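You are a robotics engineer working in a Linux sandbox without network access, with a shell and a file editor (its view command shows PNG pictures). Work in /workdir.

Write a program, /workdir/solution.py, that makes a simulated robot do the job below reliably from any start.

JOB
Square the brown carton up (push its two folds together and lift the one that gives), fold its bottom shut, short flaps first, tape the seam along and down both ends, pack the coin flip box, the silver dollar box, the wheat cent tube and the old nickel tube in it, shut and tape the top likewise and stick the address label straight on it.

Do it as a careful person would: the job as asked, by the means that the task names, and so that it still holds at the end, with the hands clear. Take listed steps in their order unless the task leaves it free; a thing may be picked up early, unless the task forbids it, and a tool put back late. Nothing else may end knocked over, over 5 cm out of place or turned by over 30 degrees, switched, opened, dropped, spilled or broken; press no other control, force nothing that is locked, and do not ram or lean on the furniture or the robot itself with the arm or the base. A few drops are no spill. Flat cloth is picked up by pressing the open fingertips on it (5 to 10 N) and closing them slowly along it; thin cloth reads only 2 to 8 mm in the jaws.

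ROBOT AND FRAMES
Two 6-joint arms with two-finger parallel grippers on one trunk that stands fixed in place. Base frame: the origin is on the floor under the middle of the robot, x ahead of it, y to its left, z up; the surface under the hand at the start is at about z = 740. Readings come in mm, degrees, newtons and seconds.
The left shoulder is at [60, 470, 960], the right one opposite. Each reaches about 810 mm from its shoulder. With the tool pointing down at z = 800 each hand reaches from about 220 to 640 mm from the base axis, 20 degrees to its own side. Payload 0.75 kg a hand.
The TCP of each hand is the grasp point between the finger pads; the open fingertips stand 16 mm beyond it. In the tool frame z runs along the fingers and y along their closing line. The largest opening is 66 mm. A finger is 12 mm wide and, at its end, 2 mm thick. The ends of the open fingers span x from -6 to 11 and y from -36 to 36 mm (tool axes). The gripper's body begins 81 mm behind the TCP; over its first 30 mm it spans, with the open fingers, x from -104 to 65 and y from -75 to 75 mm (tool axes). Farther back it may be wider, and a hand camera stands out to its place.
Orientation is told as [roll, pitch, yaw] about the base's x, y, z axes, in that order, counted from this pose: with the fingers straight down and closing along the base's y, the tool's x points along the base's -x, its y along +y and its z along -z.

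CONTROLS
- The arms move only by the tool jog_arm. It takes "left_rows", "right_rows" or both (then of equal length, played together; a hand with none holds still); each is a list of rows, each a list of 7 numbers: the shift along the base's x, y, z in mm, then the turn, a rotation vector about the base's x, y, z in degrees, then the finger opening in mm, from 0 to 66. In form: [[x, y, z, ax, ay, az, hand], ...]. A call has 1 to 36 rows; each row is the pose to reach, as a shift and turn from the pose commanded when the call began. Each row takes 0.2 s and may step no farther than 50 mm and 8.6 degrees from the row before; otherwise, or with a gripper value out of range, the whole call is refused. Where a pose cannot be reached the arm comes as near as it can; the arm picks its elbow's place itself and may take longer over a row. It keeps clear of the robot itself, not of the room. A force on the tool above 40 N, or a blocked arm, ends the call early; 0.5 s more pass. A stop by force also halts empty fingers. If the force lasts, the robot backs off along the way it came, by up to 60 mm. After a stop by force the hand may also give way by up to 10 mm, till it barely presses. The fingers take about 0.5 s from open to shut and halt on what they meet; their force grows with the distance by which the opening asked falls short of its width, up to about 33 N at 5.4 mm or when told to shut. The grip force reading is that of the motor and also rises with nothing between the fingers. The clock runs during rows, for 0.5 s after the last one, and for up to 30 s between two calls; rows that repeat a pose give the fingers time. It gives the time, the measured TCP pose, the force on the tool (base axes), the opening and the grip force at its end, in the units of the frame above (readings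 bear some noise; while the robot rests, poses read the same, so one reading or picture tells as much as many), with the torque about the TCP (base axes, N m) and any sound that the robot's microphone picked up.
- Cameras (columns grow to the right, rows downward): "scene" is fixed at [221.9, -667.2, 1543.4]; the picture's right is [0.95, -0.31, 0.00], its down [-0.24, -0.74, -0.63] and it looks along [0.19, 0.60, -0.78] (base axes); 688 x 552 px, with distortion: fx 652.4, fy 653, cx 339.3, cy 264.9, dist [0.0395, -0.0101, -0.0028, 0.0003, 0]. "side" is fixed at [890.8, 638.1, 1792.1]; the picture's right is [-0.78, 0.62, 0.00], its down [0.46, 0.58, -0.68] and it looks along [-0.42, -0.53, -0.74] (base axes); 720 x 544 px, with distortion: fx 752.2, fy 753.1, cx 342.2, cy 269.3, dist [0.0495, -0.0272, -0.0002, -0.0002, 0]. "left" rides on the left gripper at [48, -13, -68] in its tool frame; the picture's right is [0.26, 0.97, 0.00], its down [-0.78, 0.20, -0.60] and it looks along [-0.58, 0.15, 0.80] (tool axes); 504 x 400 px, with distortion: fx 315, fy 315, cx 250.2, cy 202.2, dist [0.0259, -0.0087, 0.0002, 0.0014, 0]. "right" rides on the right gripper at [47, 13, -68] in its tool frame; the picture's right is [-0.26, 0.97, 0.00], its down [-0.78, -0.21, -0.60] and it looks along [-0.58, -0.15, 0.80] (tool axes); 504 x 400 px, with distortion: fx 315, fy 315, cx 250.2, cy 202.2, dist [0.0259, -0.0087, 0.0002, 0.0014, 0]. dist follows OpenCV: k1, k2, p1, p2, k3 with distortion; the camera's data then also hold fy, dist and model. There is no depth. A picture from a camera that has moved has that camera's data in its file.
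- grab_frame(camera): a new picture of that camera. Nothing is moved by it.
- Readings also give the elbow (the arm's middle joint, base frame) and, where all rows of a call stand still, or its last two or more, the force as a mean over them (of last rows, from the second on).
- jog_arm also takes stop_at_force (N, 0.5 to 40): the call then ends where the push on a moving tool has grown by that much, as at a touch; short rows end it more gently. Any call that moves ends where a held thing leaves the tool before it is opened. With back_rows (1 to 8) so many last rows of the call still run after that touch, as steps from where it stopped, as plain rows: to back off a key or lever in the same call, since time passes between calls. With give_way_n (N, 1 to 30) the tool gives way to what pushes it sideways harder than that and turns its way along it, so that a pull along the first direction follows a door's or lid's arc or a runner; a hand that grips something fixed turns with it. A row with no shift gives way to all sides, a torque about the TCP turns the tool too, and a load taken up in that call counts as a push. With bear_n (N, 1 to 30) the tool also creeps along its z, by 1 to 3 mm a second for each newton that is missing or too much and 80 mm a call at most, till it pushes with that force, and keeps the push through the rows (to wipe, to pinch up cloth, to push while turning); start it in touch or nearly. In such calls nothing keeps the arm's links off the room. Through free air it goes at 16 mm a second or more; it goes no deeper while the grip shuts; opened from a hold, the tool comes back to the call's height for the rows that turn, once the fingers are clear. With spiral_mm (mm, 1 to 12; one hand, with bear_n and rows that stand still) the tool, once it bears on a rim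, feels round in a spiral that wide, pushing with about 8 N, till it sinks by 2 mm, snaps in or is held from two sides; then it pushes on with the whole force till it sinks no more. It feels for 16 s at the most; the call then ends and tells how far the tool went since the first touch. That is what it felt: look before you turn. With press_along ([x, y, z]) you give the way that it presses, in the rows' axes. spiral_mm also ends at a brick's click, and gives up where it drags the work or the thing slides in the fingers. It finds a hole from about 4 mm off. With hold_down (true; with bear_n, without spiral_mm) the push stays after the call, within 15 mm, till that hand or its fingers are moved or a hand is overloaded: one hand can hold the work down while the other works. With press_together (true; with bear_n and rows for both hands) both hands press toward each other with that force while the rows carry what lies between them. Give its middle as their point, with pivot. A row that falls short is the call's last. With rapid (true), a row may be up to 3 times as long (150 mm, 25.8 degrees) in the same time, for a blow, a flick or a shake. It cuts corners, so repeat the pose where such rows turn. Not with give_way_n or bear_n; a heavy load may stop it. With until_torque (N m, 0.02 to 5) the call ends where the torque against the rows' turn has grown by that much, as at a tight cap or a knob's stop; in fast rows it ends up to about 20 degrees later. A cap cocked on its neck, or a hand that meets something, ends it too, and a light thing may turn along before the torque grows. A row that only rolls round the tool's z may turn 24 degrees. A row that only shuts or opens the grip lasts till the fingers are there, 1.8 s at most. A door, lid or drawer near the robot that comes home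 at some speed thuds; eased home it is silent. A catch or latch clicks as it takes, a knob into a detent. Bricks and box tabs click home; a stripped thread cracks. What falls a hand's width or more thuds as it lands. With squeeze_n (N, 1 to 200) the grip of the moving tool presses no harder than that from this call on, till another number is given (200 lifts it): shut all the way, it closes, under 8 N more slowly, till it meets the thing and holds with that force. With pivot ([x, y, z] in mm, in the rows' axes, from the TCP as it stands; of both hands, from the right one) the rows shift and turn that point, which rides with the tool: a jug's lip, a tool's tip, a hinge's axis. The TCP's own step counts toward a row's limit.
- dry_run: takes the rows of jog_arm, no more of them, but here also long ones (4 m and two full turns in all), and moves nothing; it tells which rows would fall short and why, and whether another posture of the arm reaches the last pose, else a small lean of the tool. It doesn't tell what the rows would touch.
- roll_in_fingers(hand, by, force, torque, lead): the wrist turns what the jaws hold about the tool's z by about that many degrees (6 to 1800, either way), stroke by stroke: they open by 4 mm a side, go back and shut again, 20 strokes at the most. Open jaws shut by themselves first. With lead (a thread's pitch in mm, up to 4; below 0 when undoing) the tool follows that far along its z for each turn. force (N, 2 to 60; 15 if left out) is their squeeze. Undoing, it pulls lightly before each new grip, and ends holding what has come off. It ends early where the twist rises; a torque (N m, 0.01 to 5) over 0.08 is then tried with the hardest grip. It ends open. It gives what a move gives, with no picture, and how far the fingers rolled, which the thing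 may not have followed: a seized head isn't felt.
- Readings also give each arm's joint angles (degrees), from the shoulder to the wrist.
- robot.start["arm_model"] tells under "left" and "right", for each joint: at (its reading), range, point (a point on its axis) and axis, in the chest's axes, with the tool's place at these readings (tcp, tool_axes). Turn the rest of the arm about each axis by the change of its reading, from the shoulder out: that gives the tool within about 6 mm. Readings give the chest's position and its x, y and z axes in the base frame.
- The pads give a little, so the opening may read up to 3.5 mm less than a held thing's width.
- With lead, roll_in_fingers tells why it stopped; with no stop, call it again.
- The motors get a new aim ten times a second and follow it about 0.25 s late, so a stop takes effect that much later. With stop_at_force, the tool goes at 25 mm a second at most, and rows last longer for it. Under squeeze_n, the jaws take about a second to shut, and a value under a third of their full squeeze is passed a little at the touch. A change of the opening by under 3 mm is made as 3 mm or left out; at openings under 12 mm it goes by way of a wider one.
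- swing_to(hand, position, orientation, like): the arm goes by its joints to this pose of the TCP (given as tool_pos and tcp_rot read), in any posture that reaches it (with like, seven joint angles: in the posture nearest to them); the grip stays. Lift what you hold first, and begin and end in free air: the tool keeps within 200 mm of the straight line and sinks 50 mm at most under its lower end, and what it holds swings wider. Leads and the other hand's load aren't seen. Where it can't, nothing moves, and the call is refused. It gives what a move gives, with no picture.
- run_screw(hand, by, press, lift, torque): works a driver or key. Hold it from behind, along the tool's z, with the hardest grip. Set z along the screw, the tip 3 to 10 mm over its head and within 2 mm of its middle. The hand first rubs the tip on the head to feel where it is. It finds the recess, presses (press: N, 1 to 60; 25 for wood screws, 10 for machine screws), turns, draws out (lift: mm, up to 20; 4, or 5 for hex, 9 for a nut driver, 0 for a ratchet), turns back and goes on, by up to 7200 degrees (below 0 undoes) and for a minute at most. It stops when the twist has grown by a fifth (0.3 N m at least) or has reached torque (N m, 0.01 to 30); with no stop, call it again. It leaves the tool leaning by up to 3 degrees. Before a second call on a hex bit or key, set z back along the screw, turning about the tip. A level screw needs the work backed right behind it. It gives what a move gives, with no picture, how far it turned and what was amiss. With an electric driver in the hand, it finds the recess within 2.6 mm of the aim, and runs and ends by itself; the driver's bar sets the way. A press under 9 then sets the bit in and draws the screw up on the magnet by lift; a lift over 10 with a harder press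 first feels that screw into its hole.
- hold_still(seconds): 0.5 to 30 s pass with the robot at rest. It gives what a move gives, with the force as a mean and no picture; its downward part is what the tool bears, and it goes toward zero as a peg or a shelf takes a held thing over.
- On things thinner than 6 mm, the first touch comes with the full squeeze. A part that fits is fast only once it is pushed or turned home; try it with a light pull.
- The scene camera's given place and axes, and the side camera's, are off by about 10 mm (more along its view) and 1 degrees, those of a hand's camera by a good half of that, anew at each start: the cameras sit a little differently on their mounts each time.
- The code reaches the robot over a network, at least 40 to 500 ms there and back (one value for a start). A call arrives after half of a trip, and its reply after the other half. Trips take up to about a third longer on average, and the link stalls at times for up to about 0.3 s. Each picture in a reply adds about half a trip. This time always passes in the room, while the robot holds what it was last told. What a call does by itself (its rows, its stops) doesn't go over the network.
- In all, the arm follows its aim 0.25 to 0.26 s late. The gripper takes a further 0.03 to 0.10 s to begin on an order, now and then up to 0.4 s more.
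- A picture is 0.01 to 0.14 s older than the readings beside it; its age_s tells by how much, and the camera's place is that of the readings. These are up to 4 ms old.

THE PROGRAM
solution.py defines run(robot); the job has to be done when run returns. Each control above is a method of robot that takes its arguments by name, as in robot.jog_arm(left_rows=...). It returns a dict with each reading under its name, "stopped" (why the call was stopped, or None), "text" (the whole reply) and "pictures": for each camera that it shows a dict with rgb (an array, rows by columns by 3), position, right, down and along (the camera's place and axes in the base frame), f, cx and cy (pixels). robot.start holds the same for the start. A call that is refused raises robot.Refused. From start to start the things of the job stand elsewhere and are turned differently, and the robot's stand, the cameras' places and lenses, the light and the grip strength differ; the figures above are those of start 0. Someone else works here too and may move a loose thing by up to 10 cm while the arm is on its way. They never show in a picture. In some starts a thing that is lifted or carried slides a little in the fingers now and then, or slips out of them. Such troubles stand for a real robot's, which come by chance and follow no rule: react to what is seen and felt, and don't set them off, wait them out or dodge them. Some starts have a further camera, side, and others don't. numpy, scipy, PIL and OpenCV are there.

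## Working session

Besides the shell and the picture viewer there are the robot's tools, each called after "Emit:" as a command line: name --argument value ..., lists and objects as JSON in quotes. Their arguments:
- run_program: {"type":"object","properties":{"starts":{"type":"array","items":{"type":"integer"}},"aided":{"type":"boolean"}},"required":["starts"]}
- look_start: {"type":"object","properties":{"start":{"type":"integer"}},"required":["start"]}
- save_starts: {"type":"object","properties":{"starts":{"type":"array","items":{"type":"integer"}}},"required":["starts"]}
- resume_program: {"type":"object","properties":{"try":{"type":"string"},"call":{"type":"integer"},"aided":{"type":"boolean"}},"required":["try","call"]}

Start 0 reads:
t: 0.0
left_tool_pos: [317.7, 153.5, 1023.1]
left_tcp_rot: [0.6, 0.6, -0.1]
left_contact_force: [-0.2, 0.0, 0.2]
left_torque: [0.01, 0.03, -0.01]
left_width: 66.0
left_finger_force: 0.0
left_joint angles: [50.8, 10.3, 0.0, 83.9, 0.1, 86.7, 50.6]
left_elbow: [131.0, 382.8, 1245.1]
right_tool_pos: [322.7, -143.3, 1064.6]
right_tcp_rot: [-0.8, 0.5, 0.2]
right_contact_force: [-0.7, 0.8, -0.4]
right_torque: [0.03, 0.01, 0.01]
right_width: 66.0
right_finger_force: 0.0
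right_joint angles: [51.2, 12.6, 0.0, 72.7, 0.0, 95.7, 51.0]
right_elbow: [137.0, -374.1, 1240.1]
chest position: [-0.1, -0.0, 960.0]
chest axes: [[1.0, 0.0, 0.0], [0.0, 1.0, 0.0], [0.0, 0.0, 1.0]]
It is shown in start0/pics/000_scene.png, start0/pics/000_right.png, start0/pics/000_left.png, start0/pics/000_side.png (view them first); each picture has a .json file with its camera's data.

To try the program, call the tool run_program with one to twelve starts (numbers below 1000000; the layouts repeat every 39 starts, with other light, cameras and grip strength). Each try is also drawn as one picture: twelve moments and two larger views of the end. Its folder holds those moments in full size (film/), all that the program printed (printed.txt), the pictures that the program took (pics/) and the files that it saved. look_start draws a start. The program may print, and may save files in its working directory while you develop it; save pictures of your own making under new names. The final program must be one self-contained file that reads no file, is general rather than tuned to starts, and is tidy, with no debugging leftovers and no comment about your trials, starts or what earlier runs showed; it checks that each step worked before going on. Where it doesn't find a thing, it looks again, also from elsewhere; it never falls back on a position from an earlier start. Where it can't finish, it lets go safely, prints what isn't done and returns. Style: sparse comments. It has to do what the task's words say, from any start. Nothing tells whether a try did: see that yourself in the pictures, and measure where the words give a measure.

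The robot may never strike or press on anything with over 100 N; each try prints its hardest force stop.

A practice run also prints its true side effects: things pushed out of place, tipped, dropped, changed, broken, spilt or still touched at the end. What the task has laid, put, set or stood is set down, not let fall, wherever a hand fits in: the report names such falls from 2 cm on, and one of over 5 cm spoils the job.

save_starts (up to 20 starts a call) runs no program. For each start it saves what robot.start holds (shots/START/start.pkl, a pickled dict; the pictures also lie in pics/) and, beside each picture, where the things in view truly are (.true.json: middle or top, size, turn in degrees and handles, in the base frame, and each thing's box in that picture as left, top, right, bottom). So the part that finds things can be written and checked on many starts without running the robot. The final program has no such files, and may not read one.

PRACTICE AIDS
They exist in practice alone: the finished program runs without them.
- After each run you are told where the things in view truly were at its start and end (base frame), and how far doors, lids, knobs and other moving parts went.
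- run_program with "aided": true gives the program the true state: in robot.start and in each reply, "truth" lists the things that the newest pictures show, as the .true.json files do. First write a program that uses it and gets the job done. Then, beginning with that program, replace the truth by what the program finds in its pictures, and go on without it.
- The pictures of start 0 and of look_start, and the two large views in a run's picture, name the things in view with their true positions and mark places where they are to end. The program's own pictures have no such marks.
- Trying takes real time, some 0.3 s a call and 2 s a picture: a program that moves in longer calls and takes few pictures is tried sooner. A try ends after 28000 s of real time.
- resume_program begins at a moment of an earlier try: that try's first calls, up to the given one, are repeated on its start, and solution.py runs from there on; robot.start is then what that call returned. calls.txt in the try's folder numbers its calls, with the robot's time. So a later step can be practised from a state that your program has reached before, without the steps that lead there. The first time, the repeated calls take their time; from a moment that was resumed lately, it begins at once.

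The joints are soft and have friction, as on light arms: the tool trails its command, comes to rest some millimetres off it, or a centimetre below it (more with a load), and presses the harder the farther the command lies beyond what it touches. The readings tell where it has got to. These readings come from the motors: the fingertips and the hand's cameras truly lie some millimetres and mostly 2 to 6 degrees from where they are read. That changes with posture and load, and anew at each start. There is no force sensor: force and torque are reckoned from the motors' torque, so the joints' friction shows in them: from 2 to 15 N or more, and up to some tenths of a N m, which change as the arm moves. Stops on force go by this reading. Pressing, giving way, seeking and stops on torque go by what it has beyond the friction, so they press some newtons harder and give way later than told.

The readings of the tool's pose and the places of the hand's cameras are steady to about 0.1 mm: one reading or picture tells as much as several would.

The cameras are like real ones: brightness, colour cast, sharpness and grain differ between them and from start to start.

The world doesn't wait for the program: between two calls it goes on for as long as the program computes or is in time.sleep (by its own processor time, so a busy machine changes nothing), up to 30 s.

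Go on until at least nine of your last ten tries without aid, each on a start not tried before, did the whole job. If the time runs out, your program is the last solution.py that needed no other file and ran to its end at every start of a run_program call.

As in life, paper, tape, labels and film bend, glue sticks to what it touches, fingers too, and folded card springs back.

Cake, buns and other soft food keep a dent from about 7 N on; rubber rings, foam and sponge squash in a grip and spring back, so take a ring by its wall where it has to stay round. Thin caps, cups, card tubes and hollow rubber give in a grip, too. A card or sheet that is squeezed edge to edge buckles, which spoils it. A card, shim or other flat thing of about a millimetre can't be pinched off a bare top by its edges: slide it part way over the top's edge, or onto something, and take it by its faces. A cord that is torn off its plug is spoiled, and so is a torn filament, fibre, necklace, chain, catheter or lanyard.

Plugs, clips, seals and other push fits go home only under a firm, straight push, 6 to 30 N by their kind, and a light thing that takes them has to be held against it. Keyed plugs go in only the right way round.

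```bash
cd /workdir; ls -laR . | head -50; nproc; free -g; python3 -c "import numpy, scipy, cv2, PIL; print(numpy.__version__, scipy.__version__, cv2.__version__, PIL.__version__)"; python3 --version; pip list 2>/dev/null
```

```text
.:
total 16
drwxr-xr-x  4 agent agent 4096 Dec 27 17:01 .
drwxr-xr-x 22 root  root  4096 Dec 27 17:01 ..
drwxr-xr-x  2 agent agent 4096 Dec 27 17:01 pics
drwxr-xr-x  3 agent agent 4096 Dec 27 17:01 start0

./pics:
total 8
drwxr-xr-x 2 agent agent 4096 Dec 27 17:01 .
drwxr-xr-x 4 agent agent 4096 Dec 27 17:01 ..

./start0:
total 12
drwxr-xr-x 3 agent agent 4096 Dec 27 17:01 .
drwxr-xr-x 4 agent agent 4096 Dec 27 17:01 ..
drwxr-xr-x 2 agent agent 4096 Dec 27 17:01 pics

./start0/pics:
total 1736
drwxr-xr-x 2 agent agent   4096 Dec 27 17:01 .
drwxr-xr-x 3 agent agent   4096 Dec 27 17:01 ..
-rw-r--r-- 1 agent agent    272 Jan  1  1970 000_left.json
-rw-r--r-- 1 agent agent 282140 Jan  1  1970 000_left.png
-rw-r--r-- 1 agent agent    275 Jan  1  1970 000_right.json
-rw-r--r-- 1 agent agent 264506 Jan  1  1970 000_right.png
-rw-r--r-- 1 agent agent    276 Jan  1  1970 000_scene.json
-rw-r--r-- 1 agent agent 615049 Jan  1  1970 000_scene.png
-rw-r--r-- 1 agent agent    273 Jan  1  1970 000_side.json
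-rw-r--r-- 1 agent agent 584316 Jan  1  1970 000_side.png
2
               total        used        free      shared  buff/cache   available
Mem:               3           0           3           0           0           3
Swap:              0           0           0
2.3.5 1.16.1 4.12.0 12.3.0
Python 3.13.15
```

View /workdir/start0/pics/000_scene.png

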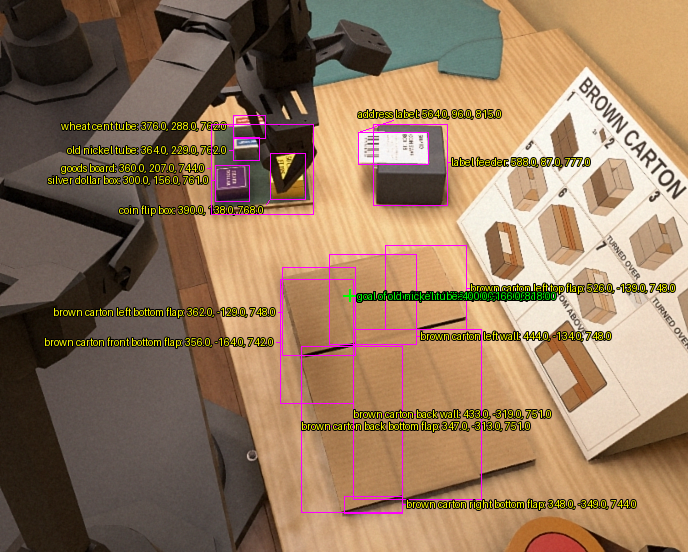

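View /workdir/start0/pics/000_side.png

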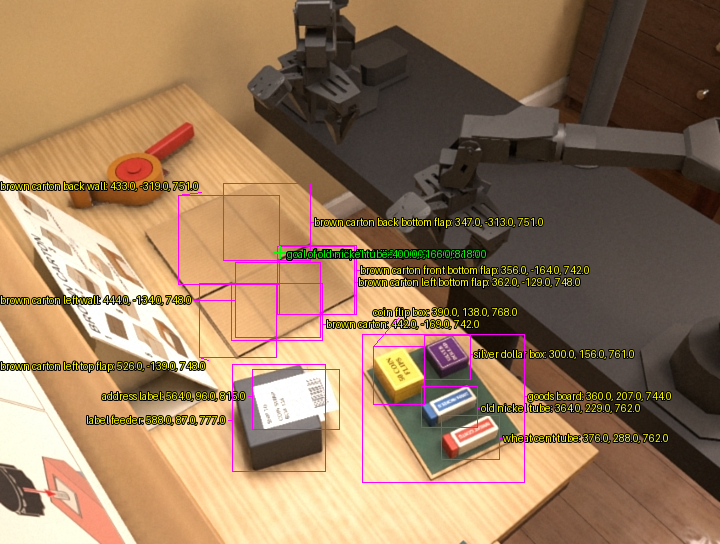

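View /workdir/start0/pics/000_left.png

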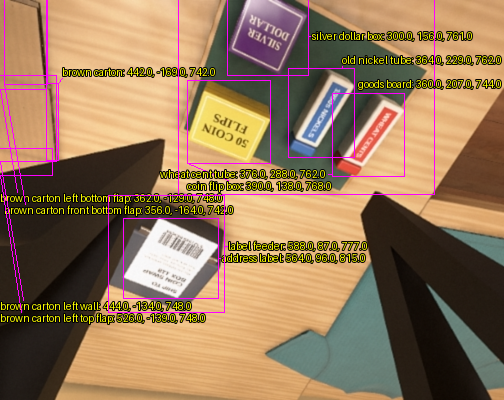

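View /workdir/start0/pics/000_right.png

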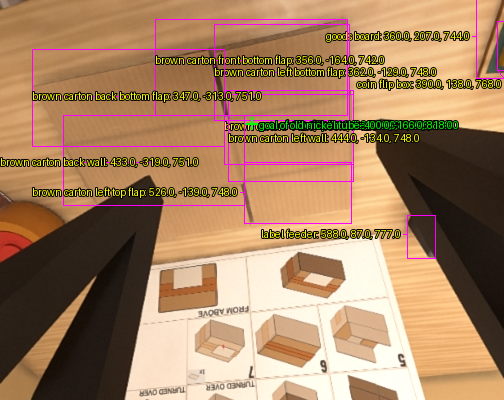

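Emit:
save_starts --starts '[0,1,2,3,4,5,6,7,8,9,10,11,12,13,14,15,16,17,18,19]'

```text
shots/0: start.pkl, pics/000_scene.true.json, pics/000_right.true.json, pics/000_left.true.json, pics/000_side.true.json
shots/1: start.pkl, pics/000_scene.true.json, pics/000_right.true.json, pics/000_left.true.json, pics/000_side.true.json
shots/2: start.pkl, pics/000_scene.true.json, pics/000_right.true.json, pics/000_left.true.json, pics/000_side.true.json
shots/3: start.pkl, pics/000_scene.true.json, pics/000_right.true.json, pics/000_left.true.json, pics/000_side.true.json
shots/4: start.pkl, pics/000_scene.true.json, pics/000_right.true.json, pics/000_left.true.json, pics/000_side.true.json
shots/5: start.pkl, pics/000_scene.true.json, pics/000_right.true.json, pics/000_left.true.json, pics/000_side.true.json
shots/6: start.pkl, pics/000_scene.true.json, pics/000_right.true.json, pics/000_left.true.json, pics/000_side.true.json
shots/7: start.pkl, pics/000_scene.true.json, pics/000_right.true.json, pics/000_left.true.json, pics/000_side.true.json
shots/8: start.pkl, pics/000_scene.true.json, pics/000_right.true.json, pics/000_left.true.json, pics/000_side.true.json
shots/9: start.pkl, pics/000_scene.true.json, pics/000_right.true.json, pics/000_left.true.json, pics/000_side.true.json
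shots/10: start.pkl, pics/000_scene.true.json, pics/000_right.true.json, pics/000_left.true.json, pics/000_side.true.json
shots/11: start.pkl, pics/000_scene.true.json, pics/000_right.true.json, pics/000_left.true.json, pics/000_side.true.json
shots/12: start.pkl, pics/000_scene.true.json, pics/000_right.true.json, pics/000_left.true.json, pics/000_side.true.json
shots/13: start.pkl, pics/000_scene.true.json, pics/000_right.true.json, pics/000_left.true.json, pics/000_side.true.json
shots/14: start.pkl, pics/000_scene.true.json, pics/000_right.true.json, pics/000_left.true.json, pics/000_side.true.json
shots/15: start.pkl, pics/000_scene.true.json, pics/000_right.true.json, pics/000_left.true.json, pics/000_side.true.json
shots/16: start.pkl, pics/000_scene.true.json, pics/000_right.true.json, pics/000_left.true.json, pics/000_side.true.json
shots/17: start.pkl, pics/000_scene.true.json, pics/000_right.true.json, pics/000_left.true.json, pics/000_side.true.json
shots/18: start.pkl, pics/000_scene.true.json, pics/000_right.true.json, pics/000_left.true.json, pics/000_side.true.json
shots/19: start.pkl, pics/000_scene.true.json, pics/000_right.true.json, pics/000_left.true.json, pics/000_side.true.json
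```

```bash
cd /workdir; cat start0/pics/*.json; ls -R shots | head -40
```

```text
{"position": [271.2, 139.7, 1090.6], "right": [-0.2541, 0.967, 0.0139], "down": [0.7825, 0.1971, 0.5905], "along": [0.5684, 0.161, -0.8068], "f": 315.0, "cx": 250.2, "cy": 202.2, "fy": 315.0, "dist": [0.0259, -0.0087, 0.0002, 0.0014, 0], "model": "radial", "age_s": 0.038}{"position": [276.4, -129.9, 1133.1], "right": [0.2521, 0.9676, -0.015], "down": [0.7827, -0.1948, 0.5911], "along": [0.569, -0.1608, -0.8064], "f": 315.0, "cx": 250.2, "cy": 202.2, "fy": 315.0, "dist": [0.0259, -0.0087, 0.0002, 0.0014, 0], "model": "radial", "age_s": 0.032}{"position": [221.9, -667.2, 1543.4], "right": [0.9508, -0.3098, 0.0], "down": [-0.2409, -0.7394, -0.6287], "along": [0.1948, 0.5978, -0.7777], "f": 652.4, "cx": 339.3, "cy": 264.9, "fy": 653.0, "dist": [0.0395, -0.0101, -0.0028, 0.0003, 0], "model": "radial", "age_s": 0.089}{"position": [890.8, 638.1, 1792.1], "right": [-0.7846, 0.62, 0.0], "down": [0.4568, 0.578, -0.6762], "along": [-0.4192, -0.5306, -0.7367], "f": 752.2, "cx": 342.2, "cy": 269.3, "fy": 753.1, "dist": [0.0495, -0.0272, -0.0002, -0.0002, 0], "model": "radial", "age_s": 0.056}shots:
0
1
10
11
12
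13
14
15
16
17
18
19
2
3
4
5
6
7
8
9

shots/0:
pics
start.pkl

shots/0/pics:
000_left.json
000_left.png
000_left.true.json
000_right.json
000_right.png
000_right.true.json
000_scene.json
000_scene.png
000_scene.true.json
000_side.json
000_side.png
000_side.true.json
```

Emit:
save_starts --starts '[20,21,22,23,24,25,26,27,28,29,30,31,32,33,34,35,36,37,38]'

```text
shots/20: start.pkl, pics/000_scene.true.json, pics/000_right.true.json, pics/000_left.true.json, pics/000_side.true.json
shots/21: start.pkl, pics/000_scene.true.json, pics/000_right.true.json, pics/000_left.true.json, pics/000_side.true.json
shots/22: start.pkl, pics/000_scene.true.json, pics/000_right.true.json, pics/000_left.true.json, pics/000_side.true.json
shots/23: start.pkl, pics/000_scene.true.json, pics/000_right.true.json, pics/000_left.true.json, pics/000_side.true.json
shots/24: start.pkl, pics/000_scene.true.json, pics/000_right.true.json, pics/000_left.true.json, pics/000_side.true.json
shots/25: start.pkl, pics/000_scene.true.json, pics/000_right.true.json, pics/000_left.true.json, pics/000_side.true.json
shots/26: start.pkl, pics/000_scene.true.json, pics/000_right.true.json, pics/000_left.true.json, pics/000_side.true.json
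shots/27: start.pkl, pics/000_scene.true.json, pics/000_right.true.json, pics/000_left.true.json, pics/000_side.true.json
shots/28: start.pkl, pics/000_scene.true.json, pics/000_right.true.json, pics/000_left.true.json, pics/000_side.true.json
shots/29: start.pkl, pics/000_scene.true.json, pics/000_right.true.json, pics/000_left.true.json, pics/000_side.true.json
shots/30: start.pkl, pics/000_scene.true.json, pics/000_right.true.json, pics/000_left.true.json, pics/000_side.true.json
shots/31: start.pkl, pics/000_scene.true.json, pics/000_right.true.json, pics/000_left.true.json, pics/000_side.true.json
shots/32: start.pkl, pics/000_scene.true.json, pics/000_right.true.json, pics/000_left.true.json, pics/000_side.true.json
shots/33: start.pkl, pics/000_scene.true.json, pics/000_right.true.json, pics/000_left.true.json, pics/000_side.true.json
shots/34: start.pkl, pics/000_scene.true.json, pics/000_right.true.json, pics/000_left.true.json, pics/000_side.true.json
shots/35: start.pkl, pics/000_scene.true.json, pics/000_right.true.json, pics/000_left.true.json, pics/000_side.true.json
shots/36: start.pkl, pics/000_scene.true.json, pics/000_right.true.json, pics/000_left.true.json, pics/000_side.true.json
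shots/37: start.pkl, pics/000_scene.true.json, pics/000_right.true.json, pics/000_left.true.json, pics/000_side.true.json
shots/38: start.pkl, pics/000_scene.true.json, pics/000_right.true.json, pics/000_left.true.json, pics/000_side.true.json
```

```bash
cd /workdir; python3 -c "
import pickle,json
s=pickle.load(open('shots/0/start.pkl','rb'))
for k,v in s.items():
    if k=='pictures':
        for c,p in v.items(): print(c,{a:(b if a!='rgb' else b.shape) for a,b in p.items()})
    else: print(k,':',v)
"; for c in scene side; do cat shots/0/pics/000_$c.true.json; echo; done
```

```text
stopped : None
text : t: 0.0
left_tool_pos: [317.7, 153.5, 1023.1]
left_tcp_rot: [0.6, 0.6, -0.1]
left_contact_force: [-0.2, 0.0, 0.2]
left_torque: [0.01, 0.03, -0.01]
left_width: 66.0
left_finger_force: 0.0
left_joint angles: [50.8, 10.3, 0.0, 83.9, 0.1, 86.7, 50.6]
left_elbow: [131.0, 382.8, 1245.1]
right_tool_pos: [322.7, -143.3, 1064.6]
right_tcp_rot: [-0.8, 0.5, 0.2]
right_contact_force: [-0.7, 0.8, -0.4]
right_torque: [0.03, 0.01, 0.01]
right_width: 66.0
right_finger_force: 0.0
right_joint angles: [51.2, 12.6, 0.0, 72.7, 0.0, 95.7, 51.0]
right_elbow: [137.0, -374.1, 1240.1]
chest position: [-0.1, -0.0, 960.0]
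chest axes: [[1.0, 0.0, 0.0], [0.0, 1.0, 0.0], [0.0, 0.0, 1.0]]
t : 0.0
left_tool_pos : [317.7, 153.5, 1023.1]
left_tcp_rot : [0.6, 0.6, -0.1]
left_contact_force : [-0.2, 0.0, 0.2]
left_torque : [0.01, 0.03, -0.01]
left_width : 66.0
left_finger_force : 0.0
left_joint angles : [50.8, 10.3, 0.0, 83.9, 0.1, 86.7, 50.6]
left_elbow : [131.0, 382.8, 1245.1]
right_tool_pos : [322.7, -143.3, 1064.6]
right_tcp_rot : [-0.8, 0.5, 0.2]
right_contact_force : [-0.7, 0.8, -0.4]
right_torque : [0.03, 0.01, 0.01]
right_width : 66.0
right_finger_force : 0.0
right_joint angles : [51.2, 12.6, 0.0, 72.7, 0.0, 95.7, 51.0]
right_elbow : [137.0, -374.1, 1240.1]
chest position : [-0.1, -0.0, 960.0]
chest axes : [[1.0, 0.0, 0.0], [0.0, 1.0, 0.0], [0.0, 0.0, 1.0]]
scene {'position': array([ 221.9, -667.2, 1543.4]), 'right': array([ 0.9508, -0.3098,  0.    ]), 'down': array([-0.2409, -0.7394, -0.6287]), 'along': array([ 0.1948,  0.5978, -0.7777]), 'f': 652.4, 'cx': 339.3, 'cy': 264.9, 'fy': 653.0, 'dist': array([ 0.0395, -0.0101, -0.0028,  0.0003,  0.    ]), 'model': 'radial', 'age_s': 0.089, 'rgb': (552, 688, 3)}
right {'position': array([ 276.4, -129.9, 1133.1]), 'right': array([ 0.2521,  0.9676, -0.015 ]), 'down': array([ 0.7827, -0.1948,  0.5911]), 'along': array([ 0.569 , -0.1608, -0.8064]), 'f': 315.0, 'cx': 250.2, 'cy': 202.2, 'fy': 315.0, 'dist': array([ 0.0259, -0.0087,  0.0002,  0.0014,  0.    ]), 'model': 'radial', 'age_s': 0.032, 'rgb': (400, 504, 3)}
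left {'position': array([ 271.2,  139.7, 1090.6]), 'right': array([-0.2541,  0.967 ,  0.0139]), 'down': array([0.7825, 0.1971, 0.5905]), 'along': array([ 0.5684,  0.161 , -0.8068]), 'f': 315.0, 'cx': 250.2, 'cy': 202.2, 'fy': 315.0, 'dist': array([ 0.0259, -0.0087,  0.0002,  0.0014,  0.    ]), 'model': 'radial', 'age_s': 0.038, 'rgb': (400, 504, 3)}
side {'position': array([ 890.8,  638.1, 1792.1]), 'right': array([-0.7846,  0.62  ,  0.    ]), 'down': array([ 0.4568,  0.578 , -0.6762]), 'along': array([-0.4192, -0.5306, -0.7367]), 'f': 752.2, 'cx': 342.2, 'cy': 269.3, 'fy': 753.1, 'dist': array([ 0.0495, -0.0272, -0.0002, -0.0002,  0.    ]), 'model': 'radial', 'age_s': 0.056, 'rgb': (544, 720, 3)}
arm_model : {'left': {'at': [50.81, 10.27, 0.0, 83.9, 0.07, 86.7, 50.65], 'range': [[-175.0, 175.0], [-104.0, 70.0], [0.0, 0.0], [2.0, 178.0], [-175.0, 175.0], [-105.0, 126.0], [-175.0, 175.0]], 'point': [[60.0, 470.0, -48.0], [60.0, 470.0, 0.0], [60.0, 470.0, 0.0], [130.8, 383.1, 284.6], [256.8, 228.5, 270.0], [319.9, 151.2, 262.8], [318.8, 152.4, 158.0]], 'axis': [[0.0, 0.0, -1.0], [0.7751, 0.6318, 0.0], [0.0, 0.0, 0.0], [0.7751, 0.6318, 0.0], [-0.6302, 0.773, 0.0727], [0.775, 0.6319, -0.0012], [0.0105, -0.0111, 0.9999]], 'slides': [False, False, False, False, False, False, False], 'tcp': [317.8, 153.4, 63.0], 'tool_axes': [[-1.0, 0.002, 0.0098], [0.0021, 0.9999, 0.0111], [-0.0097, 0.0111, -0.9999]]}, 'right': {'at': [51.22, 12.63, 0.0, 72.67, -0.03, 95.65, 50.97], 'range': [[-175.0, 175.0], [-104.0, 70.0], [0.0, 0.0], [2.0, 178.0], [-175.0, 175.0], [-105.0, 126.0], [-175.0, 175.0]], 'point': [[60.0, -470.0, -48.0], [60.0, -470.0, 0.0], [60.0, -470.0, 0.0], [137.5, -373.6, 279.7], [262.3, -218.2, 296.1], [324.7, -140.5, 304.3], [323.7, -141.8, 199.6]], 'axis': [[0.0, 0.0, 1.0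], [-0.7796, 0.6263, 0.0], [0.0, 0.0, 0.0], [-0.7796, 0.6263, 0.0], [0.6242, 0.777, 0.082], [-0.7796, 0.6263, -0.0004], [-0.01, -0.0132, -0.9999]], 'slides': [False, False, False, False, False, False, False], 'tcp': [322.8, -143.1, 104.6], 'tool_axes': [[-1.0, -0.0036, 0.0093], [-0.0037, 0.9999, -0.0132], [-0.0092, -0.0132, -0.9999]]}}
{"time_s": 0.0, "things": [{"name": "brown carton", "centre": [442.0, -169.0, 742.0], "size": [220.0, 96.0, 4.0], "yaw": -94.0, "tilt": 0, "foot_top_z": [740.0, 743.0]}, {"name": "coin flip box", "centre": [390.0, 138.0, 768.0], "size": [70.0, 54.0, 40.0], "yaw": -101.0, "tilt": 0, "foot_top_z": [748.0, 788.0], "box": [270, 153, 305, 199]}, {"name": "brown carton inside", "top": [400.0, -166.0, 818.0], "size": [208.0, 138.0], "yaw": -94.0}, {"name": "silver dollar box", "centre": [300.0, 156.0, 761.0], "size": [54.0, 54.0, 26.0], "yaw": -101.0, "tilt": 0, "foot_top_z": [748.0, 774.0], "box": [215, 165, 249, 201]}, {"name": "wheat cent tube", "centre": [376.0, 288.0, 762.0], "size": [28.0, 85.0, 28.0], "yaw": -101.0, "tilt": 0, "foot_top_z": [748.0, 776.0], "box": [233, 115, 265, 138]}, {"name": "old nickel tube", "centre": [364.0, 229.0, 762.0], "size": [28.0, 85.0, 28.0], "yaw": -101.0, "tilt": 0, "foot_top_z": [748.0, 776.0], "box": [233, 137, 259, 160]}, {"name": "address label", "centre": [564.0, 96.0, 815.0], "size": [76.0, 114.0, 0.0], "yaw": -111.0, "tilt": 0, "foot_top_z": [814.0, 816.0], "box": [358, 132, 428, 164]}, {"name": "goods board", "centre": [360.0, 207.0, 744.0], "size": [220.0, 170.0, 8.0], "yaw": -101.0, "tilt": 0, "foot_top_z": [740.0, 748.0], "box": [211, 124, 313, 214]}, {"name": "brown carton left bottom flap", "centre": [362.0, -129.0, 748.0], "handles": [[331.0, -151.0, 749.0]], "moves": "turns", "axis": [-0.06,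 -1.0, 0.03], "pivot": [400.0, -131.0, 748.0], "now": 0.0, "shut_open": [90.0, 0.0], "box": [282, 267, 355, 355]}, {"name": "brown carton front bottom flap", "centre": [356.0, -164.0, 742.0], "handles": [[328.0, -126.0, 742.0]], "moves": "turns", "axis": [0.06, 1.0, 0.0], "pivot": [394.0, -166.0, 742.0], "now": 0.0, "shut_open": [90.0, 0.0], "box": [280, 279, 353, 403]}, {"name": "brown carton left wall", "centre": [444.0, -134.0, 748.0], "moves": "turns", "axis": [-1.0, 0.06, 0.0], "pivot": [440.0, -209.0, 749.0], "now": 2.0, "shut_open": [90.0, 0.0], "box": [329, 254, 416, 344]}, {"name": "brown carton back bottom flap", "centre": [347.0, -313.0, 751.0], "handles": [[315.0, -347.0, 751.0]], "moves": "turns", "axis": [-0.06, -1.0, 0.0], "pivot": [385.0, -316.0, 751.0], "now": 0.0, "shut_open": [90.0, 0.0], "box": [301, 346, 402, 512]}, {"name": "brown carton back wall", "centre": [433.0, -319.0, 751.0], "moves": "turns", "axis": [-1.0, 0.06, 0.0], "pivot": [426.0, -428.0, 749.0], "now": 178.0, "shut_open": [90.0, 0.0], "box": [353, 329, 481, 499]}, {"name": "label feeder", "centre": [588.0, 87.0, 777.0], "size": [120.0, 118.0, 75.0], "yaw": -111.0, "tilt": 0, "foot_top_z": [740.0, 815.0], "box": [373, 124, 447, 205]}, {"name": "brown carton left top flap", "centre": [526.0, -139.0, 748.0], "handles": [[556.0, -141.0, 748.0]], "moves": "turns", "axis": [0.06, 1.0, -0.03], "pivot": [488.0, -137.0, 748.0], "now": 0.0, "shut_open": [90.0, 0.0], "box": [385, 245, 466, 329]}, {"name": "brown carton right bottom flap", "centre": [348.0, -349.0, 744.0], "handles": [[320.0, -323.0, 744.0]], "moves": "turns", "axis": [0.06, 1.0, -0.03], "pivot": [387.0, -351.0, 744.0], "now": -0.0, "shut_open": [90.0, 0.0], "box": [344, 496, 402, 513]}]}
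{"time_s": 0.0, "things": [{"name": "brown carton", "centre": [442.0, -169.0, 742.0], "size": [220.0, 96.0, 4.0], "yaw": -94.0, "tilt": 0, "foot_top_z": [740.0, 743.0], "box": [231, 283, 322, 340]}, {"name": "coin flip box", "centre": [390.0, 138.0, 768.0], "size": [70.0, 54.0, 40.0], "yaw": -101.0, "tilt": 0, "foot_top_z": [748.0, 788.0], "box": [373, 346, 424, 404]}, {"name": "brown carton inside", "top": [400.0, -166.0, 818.0], "size": [208.0, 138.0], "yaw": -94.0}, {"name": "silver dollar box", "centre": [300.0, 156.0, 761.0], "size": [54.0, 54.0, 26.0], "yaw": -101.0, "tilt": 0, "foot_top_z": [748.0, 774.0], "box": [424, 335, 470, 379]}, {"name": "wheat cent tube", "centre": [376.0, 288.0, 762.0], "size": [28.0, 85.0, 28.0], "yaw": -101.0, "tilt": 0, "foot_top_z": [748.0, 776.0], "box": [441, 415, 499, 459]}, {"name": "old nickel tube", "centre": [364.0, 229.0, 762.0], "size": [28.0, 85.0, 28.0], "yaw": -101.0, "tilt": 0, "foot_top_z": [748.0, 776.0], "box": [421, 386, 477, 427]}, {"name": "address label", "centre": [564.0, 96.0, 815.0], "size": [76.0, 114.0, 0.0], "yaw": -111.0, "tilt": 0, "foot_top_z": [814.0, 816.0], "box": [252, 369, 339, 429]}, {"name": "goods board", "centre": [360.0, 207.0, 744.0], "size": [220.0, 170.0, 8.0], "yaw": -101.0, "tilt": 0, "foot_top_z": [740.0, 748.0], "box": [362, 334, 524, 482]}, {"name": "brown carton left bottom flap", "centre": [362.0, -129.0, 748.0], "handles": [[331.0, -151.0, 749.0]], "moves": "turns", "axis": [-0.06, -1.0, 0.03], "pivot": [400.0, -131.0, 748.0], "now": 0.0, "shut_open": [90.0, 0.0], "box": [277, 246, 354, 314]}, {"name": "brown carton front bottom flap", "centre": [356.0, -164.0, 742.0], "handles": [[328.0, -126.0, 742.0]], "moves": "turns", "axis": [0.06, 1.0, 0.0], "pivot": [394.0, -166.0, 742.0], "now":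 0.0, "shut_open": [90.0, 0.0], "box": [279, 245, 356, 314]}, {"name": "brown carton left wall", "centre": [444.0, -134.0, 748.0], "moves": "turns", "axis": [-1.0, 0.06, 0.0], "pivot": [440.0, -209.0, 749.0], "now": 2.0, "shut_open": [90.0, 0.0], "box": [235, 262, 320, 337]}, {"name": "brown carton back bottom flap", "centre": [347.0, -313.0, 751.0], "handles": [[315.0, -347.0, 751.0]], "moves": "turns", "axis": [-0.06, -1.0, 0.0], "pivot": [385.0, -316.0, 751.0], "now": 0.0, "shut_open": [90.0, 0.0], "box": [223, 183, 310, 260]}, {"name": "brown carton back wall", "centre": [433.0, -319.0, 751.0], "moves": "turns", "axis": [-1.0, 0.06, 0.0], "pivot": [426.0, -428.0, 749.0], "now": 178.0, "shut_open": [90.0, 0.0], "box": [178, 195, 279, 284]}, {"name": "label feeder", "centre": [588.0, 87.0, 777.0], "size": [120.0, 118.0, 75.0], "yaw": -111.0, "tilt": 0, "foot_top_z": [740.0, 815.0], "box": [232, 364, 325, 471]}, {"name": "brown carton left top flap", "centre": [526.0, -139.0, 748.0], "handles": [[556.0, -141.0, 748.0]], "moves": "turns", "axis": [0.06, 1.0, -0.03], "pivot": [488.0, -137.0, 748.0], "now": 0.0, "shut_open": [90.0, 0.0], "box": [199, 283, 276, 357]}, {"name": "brown carton right bottom flap", "centre": [348.0, -349.0, 744.0], "handles": [[320.0, -323.0, 744.0]], "moves": "turns", "axis": [0.06, 1.0, -0.03], "pivot": [387.0, -351.0, 744.0], "now": -0.0, "shut_open": [90.0, 0.0]}]}
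```

```bash
cd /workdir; mkdir -p v tools; cat > tools/mont.py <<'EOF'
import sys
from PIL import Image, ImageDraw
def mont(files, out, cols=3, scale=1.0, labels=None):
    ims=[Image.open(f).convert('RGB') if isinstance(f,str) else Image.fromarray(f) for f in files]
    w=int(max(i.width for i in ims)*scale); h=int(max(i.height for i in ims)*scale)
    rows=(len(ims)+cols-1)//cols
    M=Image.new('RGB',(w*cols,h*rows))
    for k,i in enumerate(ims):
        i=i.resize((int(i.width*scale),int(i.height*scale)),Image.LANCZOS)
        d=ImageDraw.Draw(i); t=labels[k] if labels else (files[k][-34:] if isinstance(files[k],str) else str(k))
        d.rectangle([0,0,6*len(t)+4,12],fill=(0,0,0)); d.text((2,0),t,fill=(255,255,0))
        M.paste(i,((k%cols)*w,(k//cols)*h))
    M.save(out,quality=88)
if __name__=='__main__':
    mont(sys.argv[4:],sys.argv[1],int(sys.argv[2]),float(sys.argv[3]))
EOF
python3 tools/mont.py v/a.jpg 3 0.9 shots/{0,1,2,3,4,5}/pics/000_scene.png
python3 - <<'EOF'
import json,glob
for s in range(39):
    T={}
    for f in glob.glob(f'shots/{s}/pics/*.true.json'):
        for t in json.load(open(f))['things']: T[t['name']]=t
    cam=json.load(open(f'shots/{s}/pics/000_scene.json'))
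    def g(n):
        t=T.get(n)
        if not t: return '-'
        c=t.get('centre',t.get('top'))
        return f"({c[0]:.0f},{c[1]:.0f},{c[2]:.0f}|{t.get('yaw',0):.0f})"
    known=['brown carton','label feeder','goods board']
    print(s,[g(n) for n in known],T['brown carton']['size'],T.get('brown carton inside',{}).get('size'),[ (n,g(n)) for n in T if 'tape' in n], [round(x) for x in cam['position']], len(glob.glob(f'shots/{s}/pics/*.png')))
EOF
```

```text
0 ['(442,-169,742|-94)', '(588,87,777|-111)', '(360,207,744|-101)'] [220.0, 96.0, 4.0] [208.0, 138.0] [] [222, -667, 1543] 4
1 ['(533,-236,742|-101)', '-', '-'] [220.0, 96.0, 4.0] [208.0, 138.0] [] [101, -767, 1905] 4
2 ['(433,-208,742|-92)', '-', '(387,80,744|93)'] [220.0, 96.0, 4.0] [208.0, 138.0] [] [223, -733, 1481] 4
3 ['(476,-214,742|-110)', '-', '(359,83,744|86)'] [220.0, 96.0, 4.0] [208.0, 138.0] [] [443, 585, 1399] 4
4 ['(469,-101,742|-85)', '(601,164,777|-109)', '(347,161,744|-100)'] [220.0, 96.0, 4.0] [208.0, 138.0] [] [-75, 792, 2205] 4
5 ['(472,-133,742|-94)', '(596,167,777|-85)', '(428,176,744|-88)'] [220.0, 96.0, 4.0] [208.0, 138.0] [] [918, 792, 1592] 4
6 ['(470,-42,742|-72)', '-', '-'] [220.0, 96.0, 4.0] [208.0, 138.0] [] [-147, 406, 1430] 4
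7 ['(435,-207,742|-103)', '-', '-'] [220.0, 96.0, 4.0] [208.0, 138.0] [] [280, -718, 1532] 4
8 ['(461,-106,742|-85)', '-', '(358,168,744|81)'] [220.0, 96.0, 4.0] [208.0, 138.0] [] [-207, 337, 1399] 4
9 ['(420,-157,742|-93)', '-', '(361,61,744|2)'] [220.0, 96.0, 4.0] [208.0, 138.0] [] [178, -692, 1492] 4
10 ['(476,-90,742|-88)', '(544,208,777|-104)', '(344,232,744|-78)'] [220.0, 96.0, 4.0] [208.0, 138.0] [] [729, -607, 1485] 4
11 ['(437,-107,742|-106)', '-', '-'] [220.0, 96.0, 4.0] [208.0, 138.0] [] [122, 652, 1321] 4
12 ['(535,-149,742|-98)', '-', '(449,125,744|101)'] [220.0, 96.0, 4.0] [208.0, 138.0] [] [350, 575, 1407] 4
13 ['(429,-141,742|-108)', '(543,117,777|-97)', '(357,129,744|-99)'] [220.0, 96.0, 4.0] [208.0, 138.0] [] [-116, 271, 1490] 4
14 ['(419,-78,742|-97)', '-', '(368,241,744|1)'] [220.0, 96.0, 4.0] [208.0, 138.0] [] [-211, 369, 1461] 4
15 ['(389,-46,742|-81)', '-', '-'] [220.0, 96.0, 4.0] [208.0, 138.0] [] [558, -458, 1590] 4
16 ['(502,-216,742|-90)', '-', '(406,109,744|119)'] [220.0, 96.0, 4.0] [208.0, 138.0] [] [29, 312, 1558] 4
17 ['(370,-188,742|-102)', '(549,111,777|-119)', '(359,150,744|-85)'] [220.0, 96.0, 4.0] [208.0, 138.0] [] [243, 606, 1376] 4
18 ['(473,-27,742|-82)', '-', '(401,252,744|2)'] [220.0, 96.0, 4.0] [208.0, 138.0] [] [760, 648, 1400] 4
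19 ['(430,-134,742|-114)', '-', '(359,171,744|96)'] [220.0, 96.0, 4.0] [208.0, 138.0] [] [-42, 367, 1504] 4
20 ['(447,-16,742|-120)', '(574,251,777|-81)', '(369,285,744|-172)'] [220.0, 96.0, 4.0] [208.0, 138.0] [] [66, 472, 1570] 4
21 ['(522,-142,742|-108)', '-', '(464,270,744|-74)'] [220.0, 96.0, 4.0] [208.0, 138.0] [] [294, 1270, 1962] 4
22 ['(432,-71,742|-91)', '(597,181,777|-110)', '(336,292,744|-88)'] [220.0, 96.0, 4.0] [208.0, 138.0] [] [83, 682, 1953] 4
23 ['(499,-215,742|-107)', '(649,38,777|-90)', '(420,178,744|-105)'] [220.0, 96.0, 4.0] [208.0, 138.0] [] [710, 380, 1633] 4
24 ['(442,-166,742|-85)', '-', '(361,111,744|109)'] [220.0, 96.0, 4.0] [208.0, 138.0] [] [190, -763, 1437] 4
25 ['(395,-117,742|-105)', '-', '(336,160,744|-77)'] [220.0, 96.0, 4.0] [208.0, 138.0] [] [186, 666, 1317] 4Traceback (most recent call last):
  File "<stdin>", line 13, in <module>
KeyError: 'brown carton'
```

View /workdir/v/a.jpg

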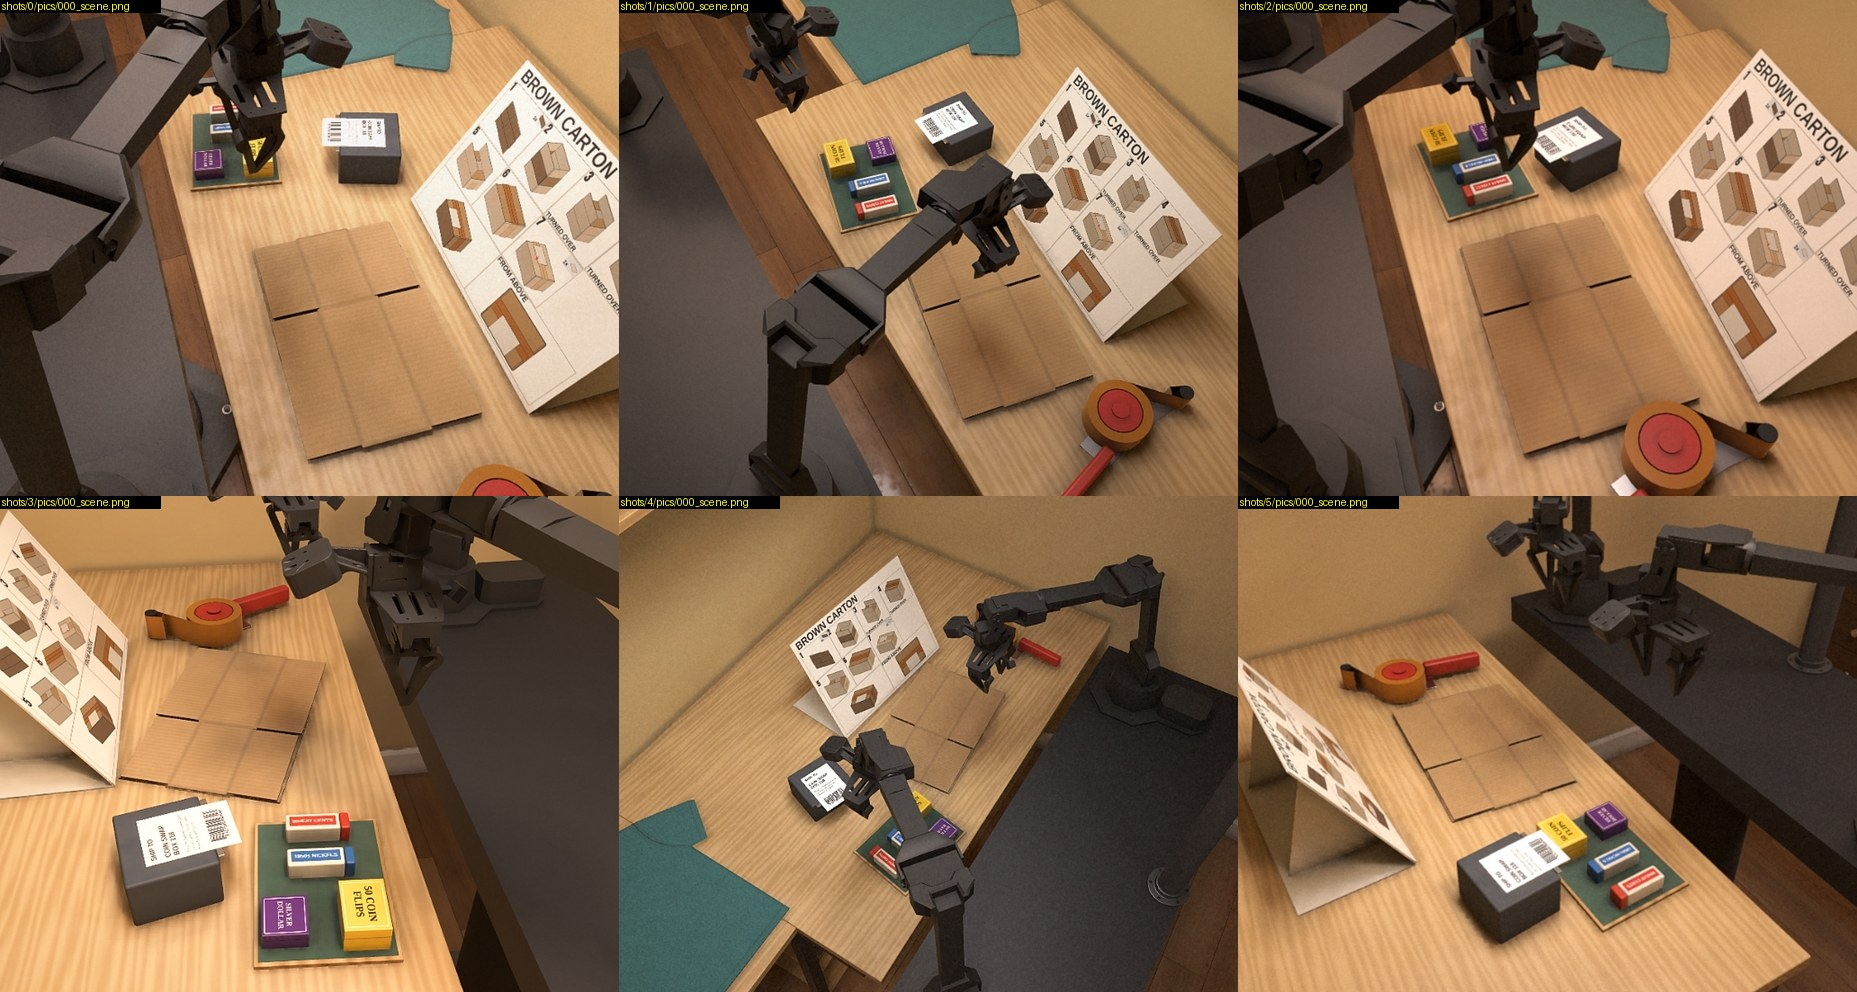

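```bash
cd /workdir; python3 - <<'EOF'
import json,glob
names=set()
for s in range(39):
    T={}
    for f in glob.glob(f'shots/{s}/pics/*.true.json'):
        for t in json.load(open(f))['things']: T[t['name']]=t
    names|=set(T)
    cam=json.load(open(f'shots/{s}/pics/000_scene.json'))
    def g(n):
        t=T.get(n)
        if not t: return '-'
        c=t.get('centre',t.get('top'))
        return f"({c[0]:.0f},{c[1]:.0f},{c[2]:.0f}|{t.get('yaw',0):.0f})"
    known=['brown carton','address label','coin flip box']
    print(s,*[g(n) for n in known],[ (n,g(n)) for n in T if 'tape' in n], [round(x) for x in cam['position']], len(glob.glob(f'shots/{s}/pics/*.png')))
print(names)
EOF
python3 tools/mont.py v/a.jpg 3 0.9 shots/{1,2,3,4,5,6}/pics/000_side.png
```

```text
0 (442,-169,742|-94) (564,96,815|-111) (390,138,768|-101) [] [222, -667, 1543] 4
1 (533,-236,742|-101) (661,89,815|-90) (431,148,768|77) [] [101, -767, 1905] 4
2 (433,-208,742|-92) (543,27,815|-75) (340,139,768|93) [] [223, -733, 1481] 4
3 (476,-214,742|-110) (517,36,815|-78) (319,148,768|86) [] [443, 585, 1399] 4
4 (469,-101,742|-85) (576,172,815|-109) (380,92,768|-100) [] [-75, 792, 2205] 4
5 (472,-133,742|-94) (570,165,815|-85) (474,116,768|-88) [] [918, 792, 1592] 4
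6 (470,-42,742|-72) (595,262,815|-70) (482,223,768|-87) [] [-147, 406, 1430] 4
7 (435,-207,742|-103) (584,40,815|-69) (451,150,768|-10) [] [280, -718, 1532] 4
8 (461,-106,742|-85) (526,208,815|-99) (324,237,768|81) [] [-207, 337, 1399] 4
9 (420,-157,742|-93) (566,143,815|-105) (422,107,768|2) [] [178, -692, 1492] 4
10 (476,-90,742|-88) (519,214,815|-104) (400,181,768|-78) [] [729, -607, 1485] 4
11 (437,-107,742|-106) (563,202,815|-104) (395,122,768|-110) [] [122, 652, 1321] 4
12 (535,-149,742|-98) (659,117,815|-120) (394,177,768|101) [] [350, 575, 1407] 4
13 (429,-141,742|-108) (517,120,815|-97) (391,61,768|-99) [] [-116, 271, 1490] 4
14 (419,-78,742|-97) (559,157,815|-107) (429,286,768|1) [] [-211, 369, 1461] 4
15 (389,-46,742|-81) (588,249,815|-109) (361,391,768|66) [] [558, -458, 1590] 4
16 (502,-216,742|-90) (609,70,815|-56) (338,142,768|119) [] [29, 312, 1558] 4
17 (370,-188,742|-102) (527,124,815|-119) (408,92,768|-85) [] [243, 606, 1376] 4
18 (473,-27,742|-82) (595,234,815|-95) (462,298,768|2) [] [760, 648, 1400] 4
19 (430,-134,742|-114) (576,163,815|-98) (309,228,768|96) [] [-42, 367, 1504] 4
20 (447,-16,742|-120) (548,247,815|-81) (314,232,768|-172) [] [66, 472, 1570] 4
21 (522,-142,742|-108) (674,196,815|-83) (524,223,768|-74) [] [294, 1270, 1962] 4
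22 (432,-71,742|-91) (572,190,815|-110) (382,231,768|-88) [] [83, 682, 1953] 4
23 (499,-215,742|-107) (623,37,815|-90) (446,106,768|-105) [] [710, 380, 1633] 4
24 (442,-166,742|-85) (540,78,815|-83) (300,156,768|109) [] [190, -763, 1437] 4
25 (395,-117,742|-105) (501,195,815|-80) (393,109,768|-77) [] [186, 666, 1317] 4
26 - (622,49,815|-70) (472,123,768|-103) [] [12, -754, 1356] 4
27 (494,-34,742|-99) (592,255,815|-77) (366,314,768|85) [] [301, 708, 1409] 4
28 (396,-164,742|-71) (524,65,815|-69) (298,253,768|86) [] [173, 634, 1377] 4
29 (409,-163,742|-92) (547,97,815|-116) (302,215,768|101) [] [-138, 405, 1439] 4
30 (449,-133,742|-122) (566,196,815|-97) (414,137,768|-85) [] [-168, 831, 2140] 4
31 (429,-88,742|-93) (545,162,815|-81) (398,153,768|-84) [] [-58, 319, 1594] 4
32 (430,-169,742|-110) (554,27,815|-90) (362,212,768|60) [] [718, 298, 1593] 4
33 (479,-84,742|-77) (623,147,815|-111) (456,189,768|0) [] [889, 380, 1434] 4
34 (440,-99,742|-89) (571,213,815|-100) (447,195,768|2) [] [446, 865, 1658] 4
35 (451,-81,742|-84) (576,206,815|-99) (325,411,768|77) [] [618, 795, 1381] 4
36 (474,-132,742|-88) (630,119,815|-66) (489,119,768|-91) [] [356, 615, 1449] 4
37 (375,-90,742|-81) (586,147,815|-73) (372,292,768|72) [] [712, 559, 1487] 4
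38 (437,-21,742|-68) (584,251,815|-56) (312,366,768|110) [] [663, 600, 1539] 4
{'goods board', 'brown carton left wall', 'old nickel tube', 'brown carton left bottom flap', 'brown carton back top flap', 'brown carton right wall', 'brown carton left top flap', 'brown carton front bottom flap', 'coin flip box', 'silver dollar box', 'brown carton inside', 'label feeder', 'brown carton front top flap', 'brown carton right bottom flap', 'wheat cent tube', 'brown carton', 'brown carton back wall', 'address label', 'brown carton right top flap', 'brown carton back bottom flap'}
```

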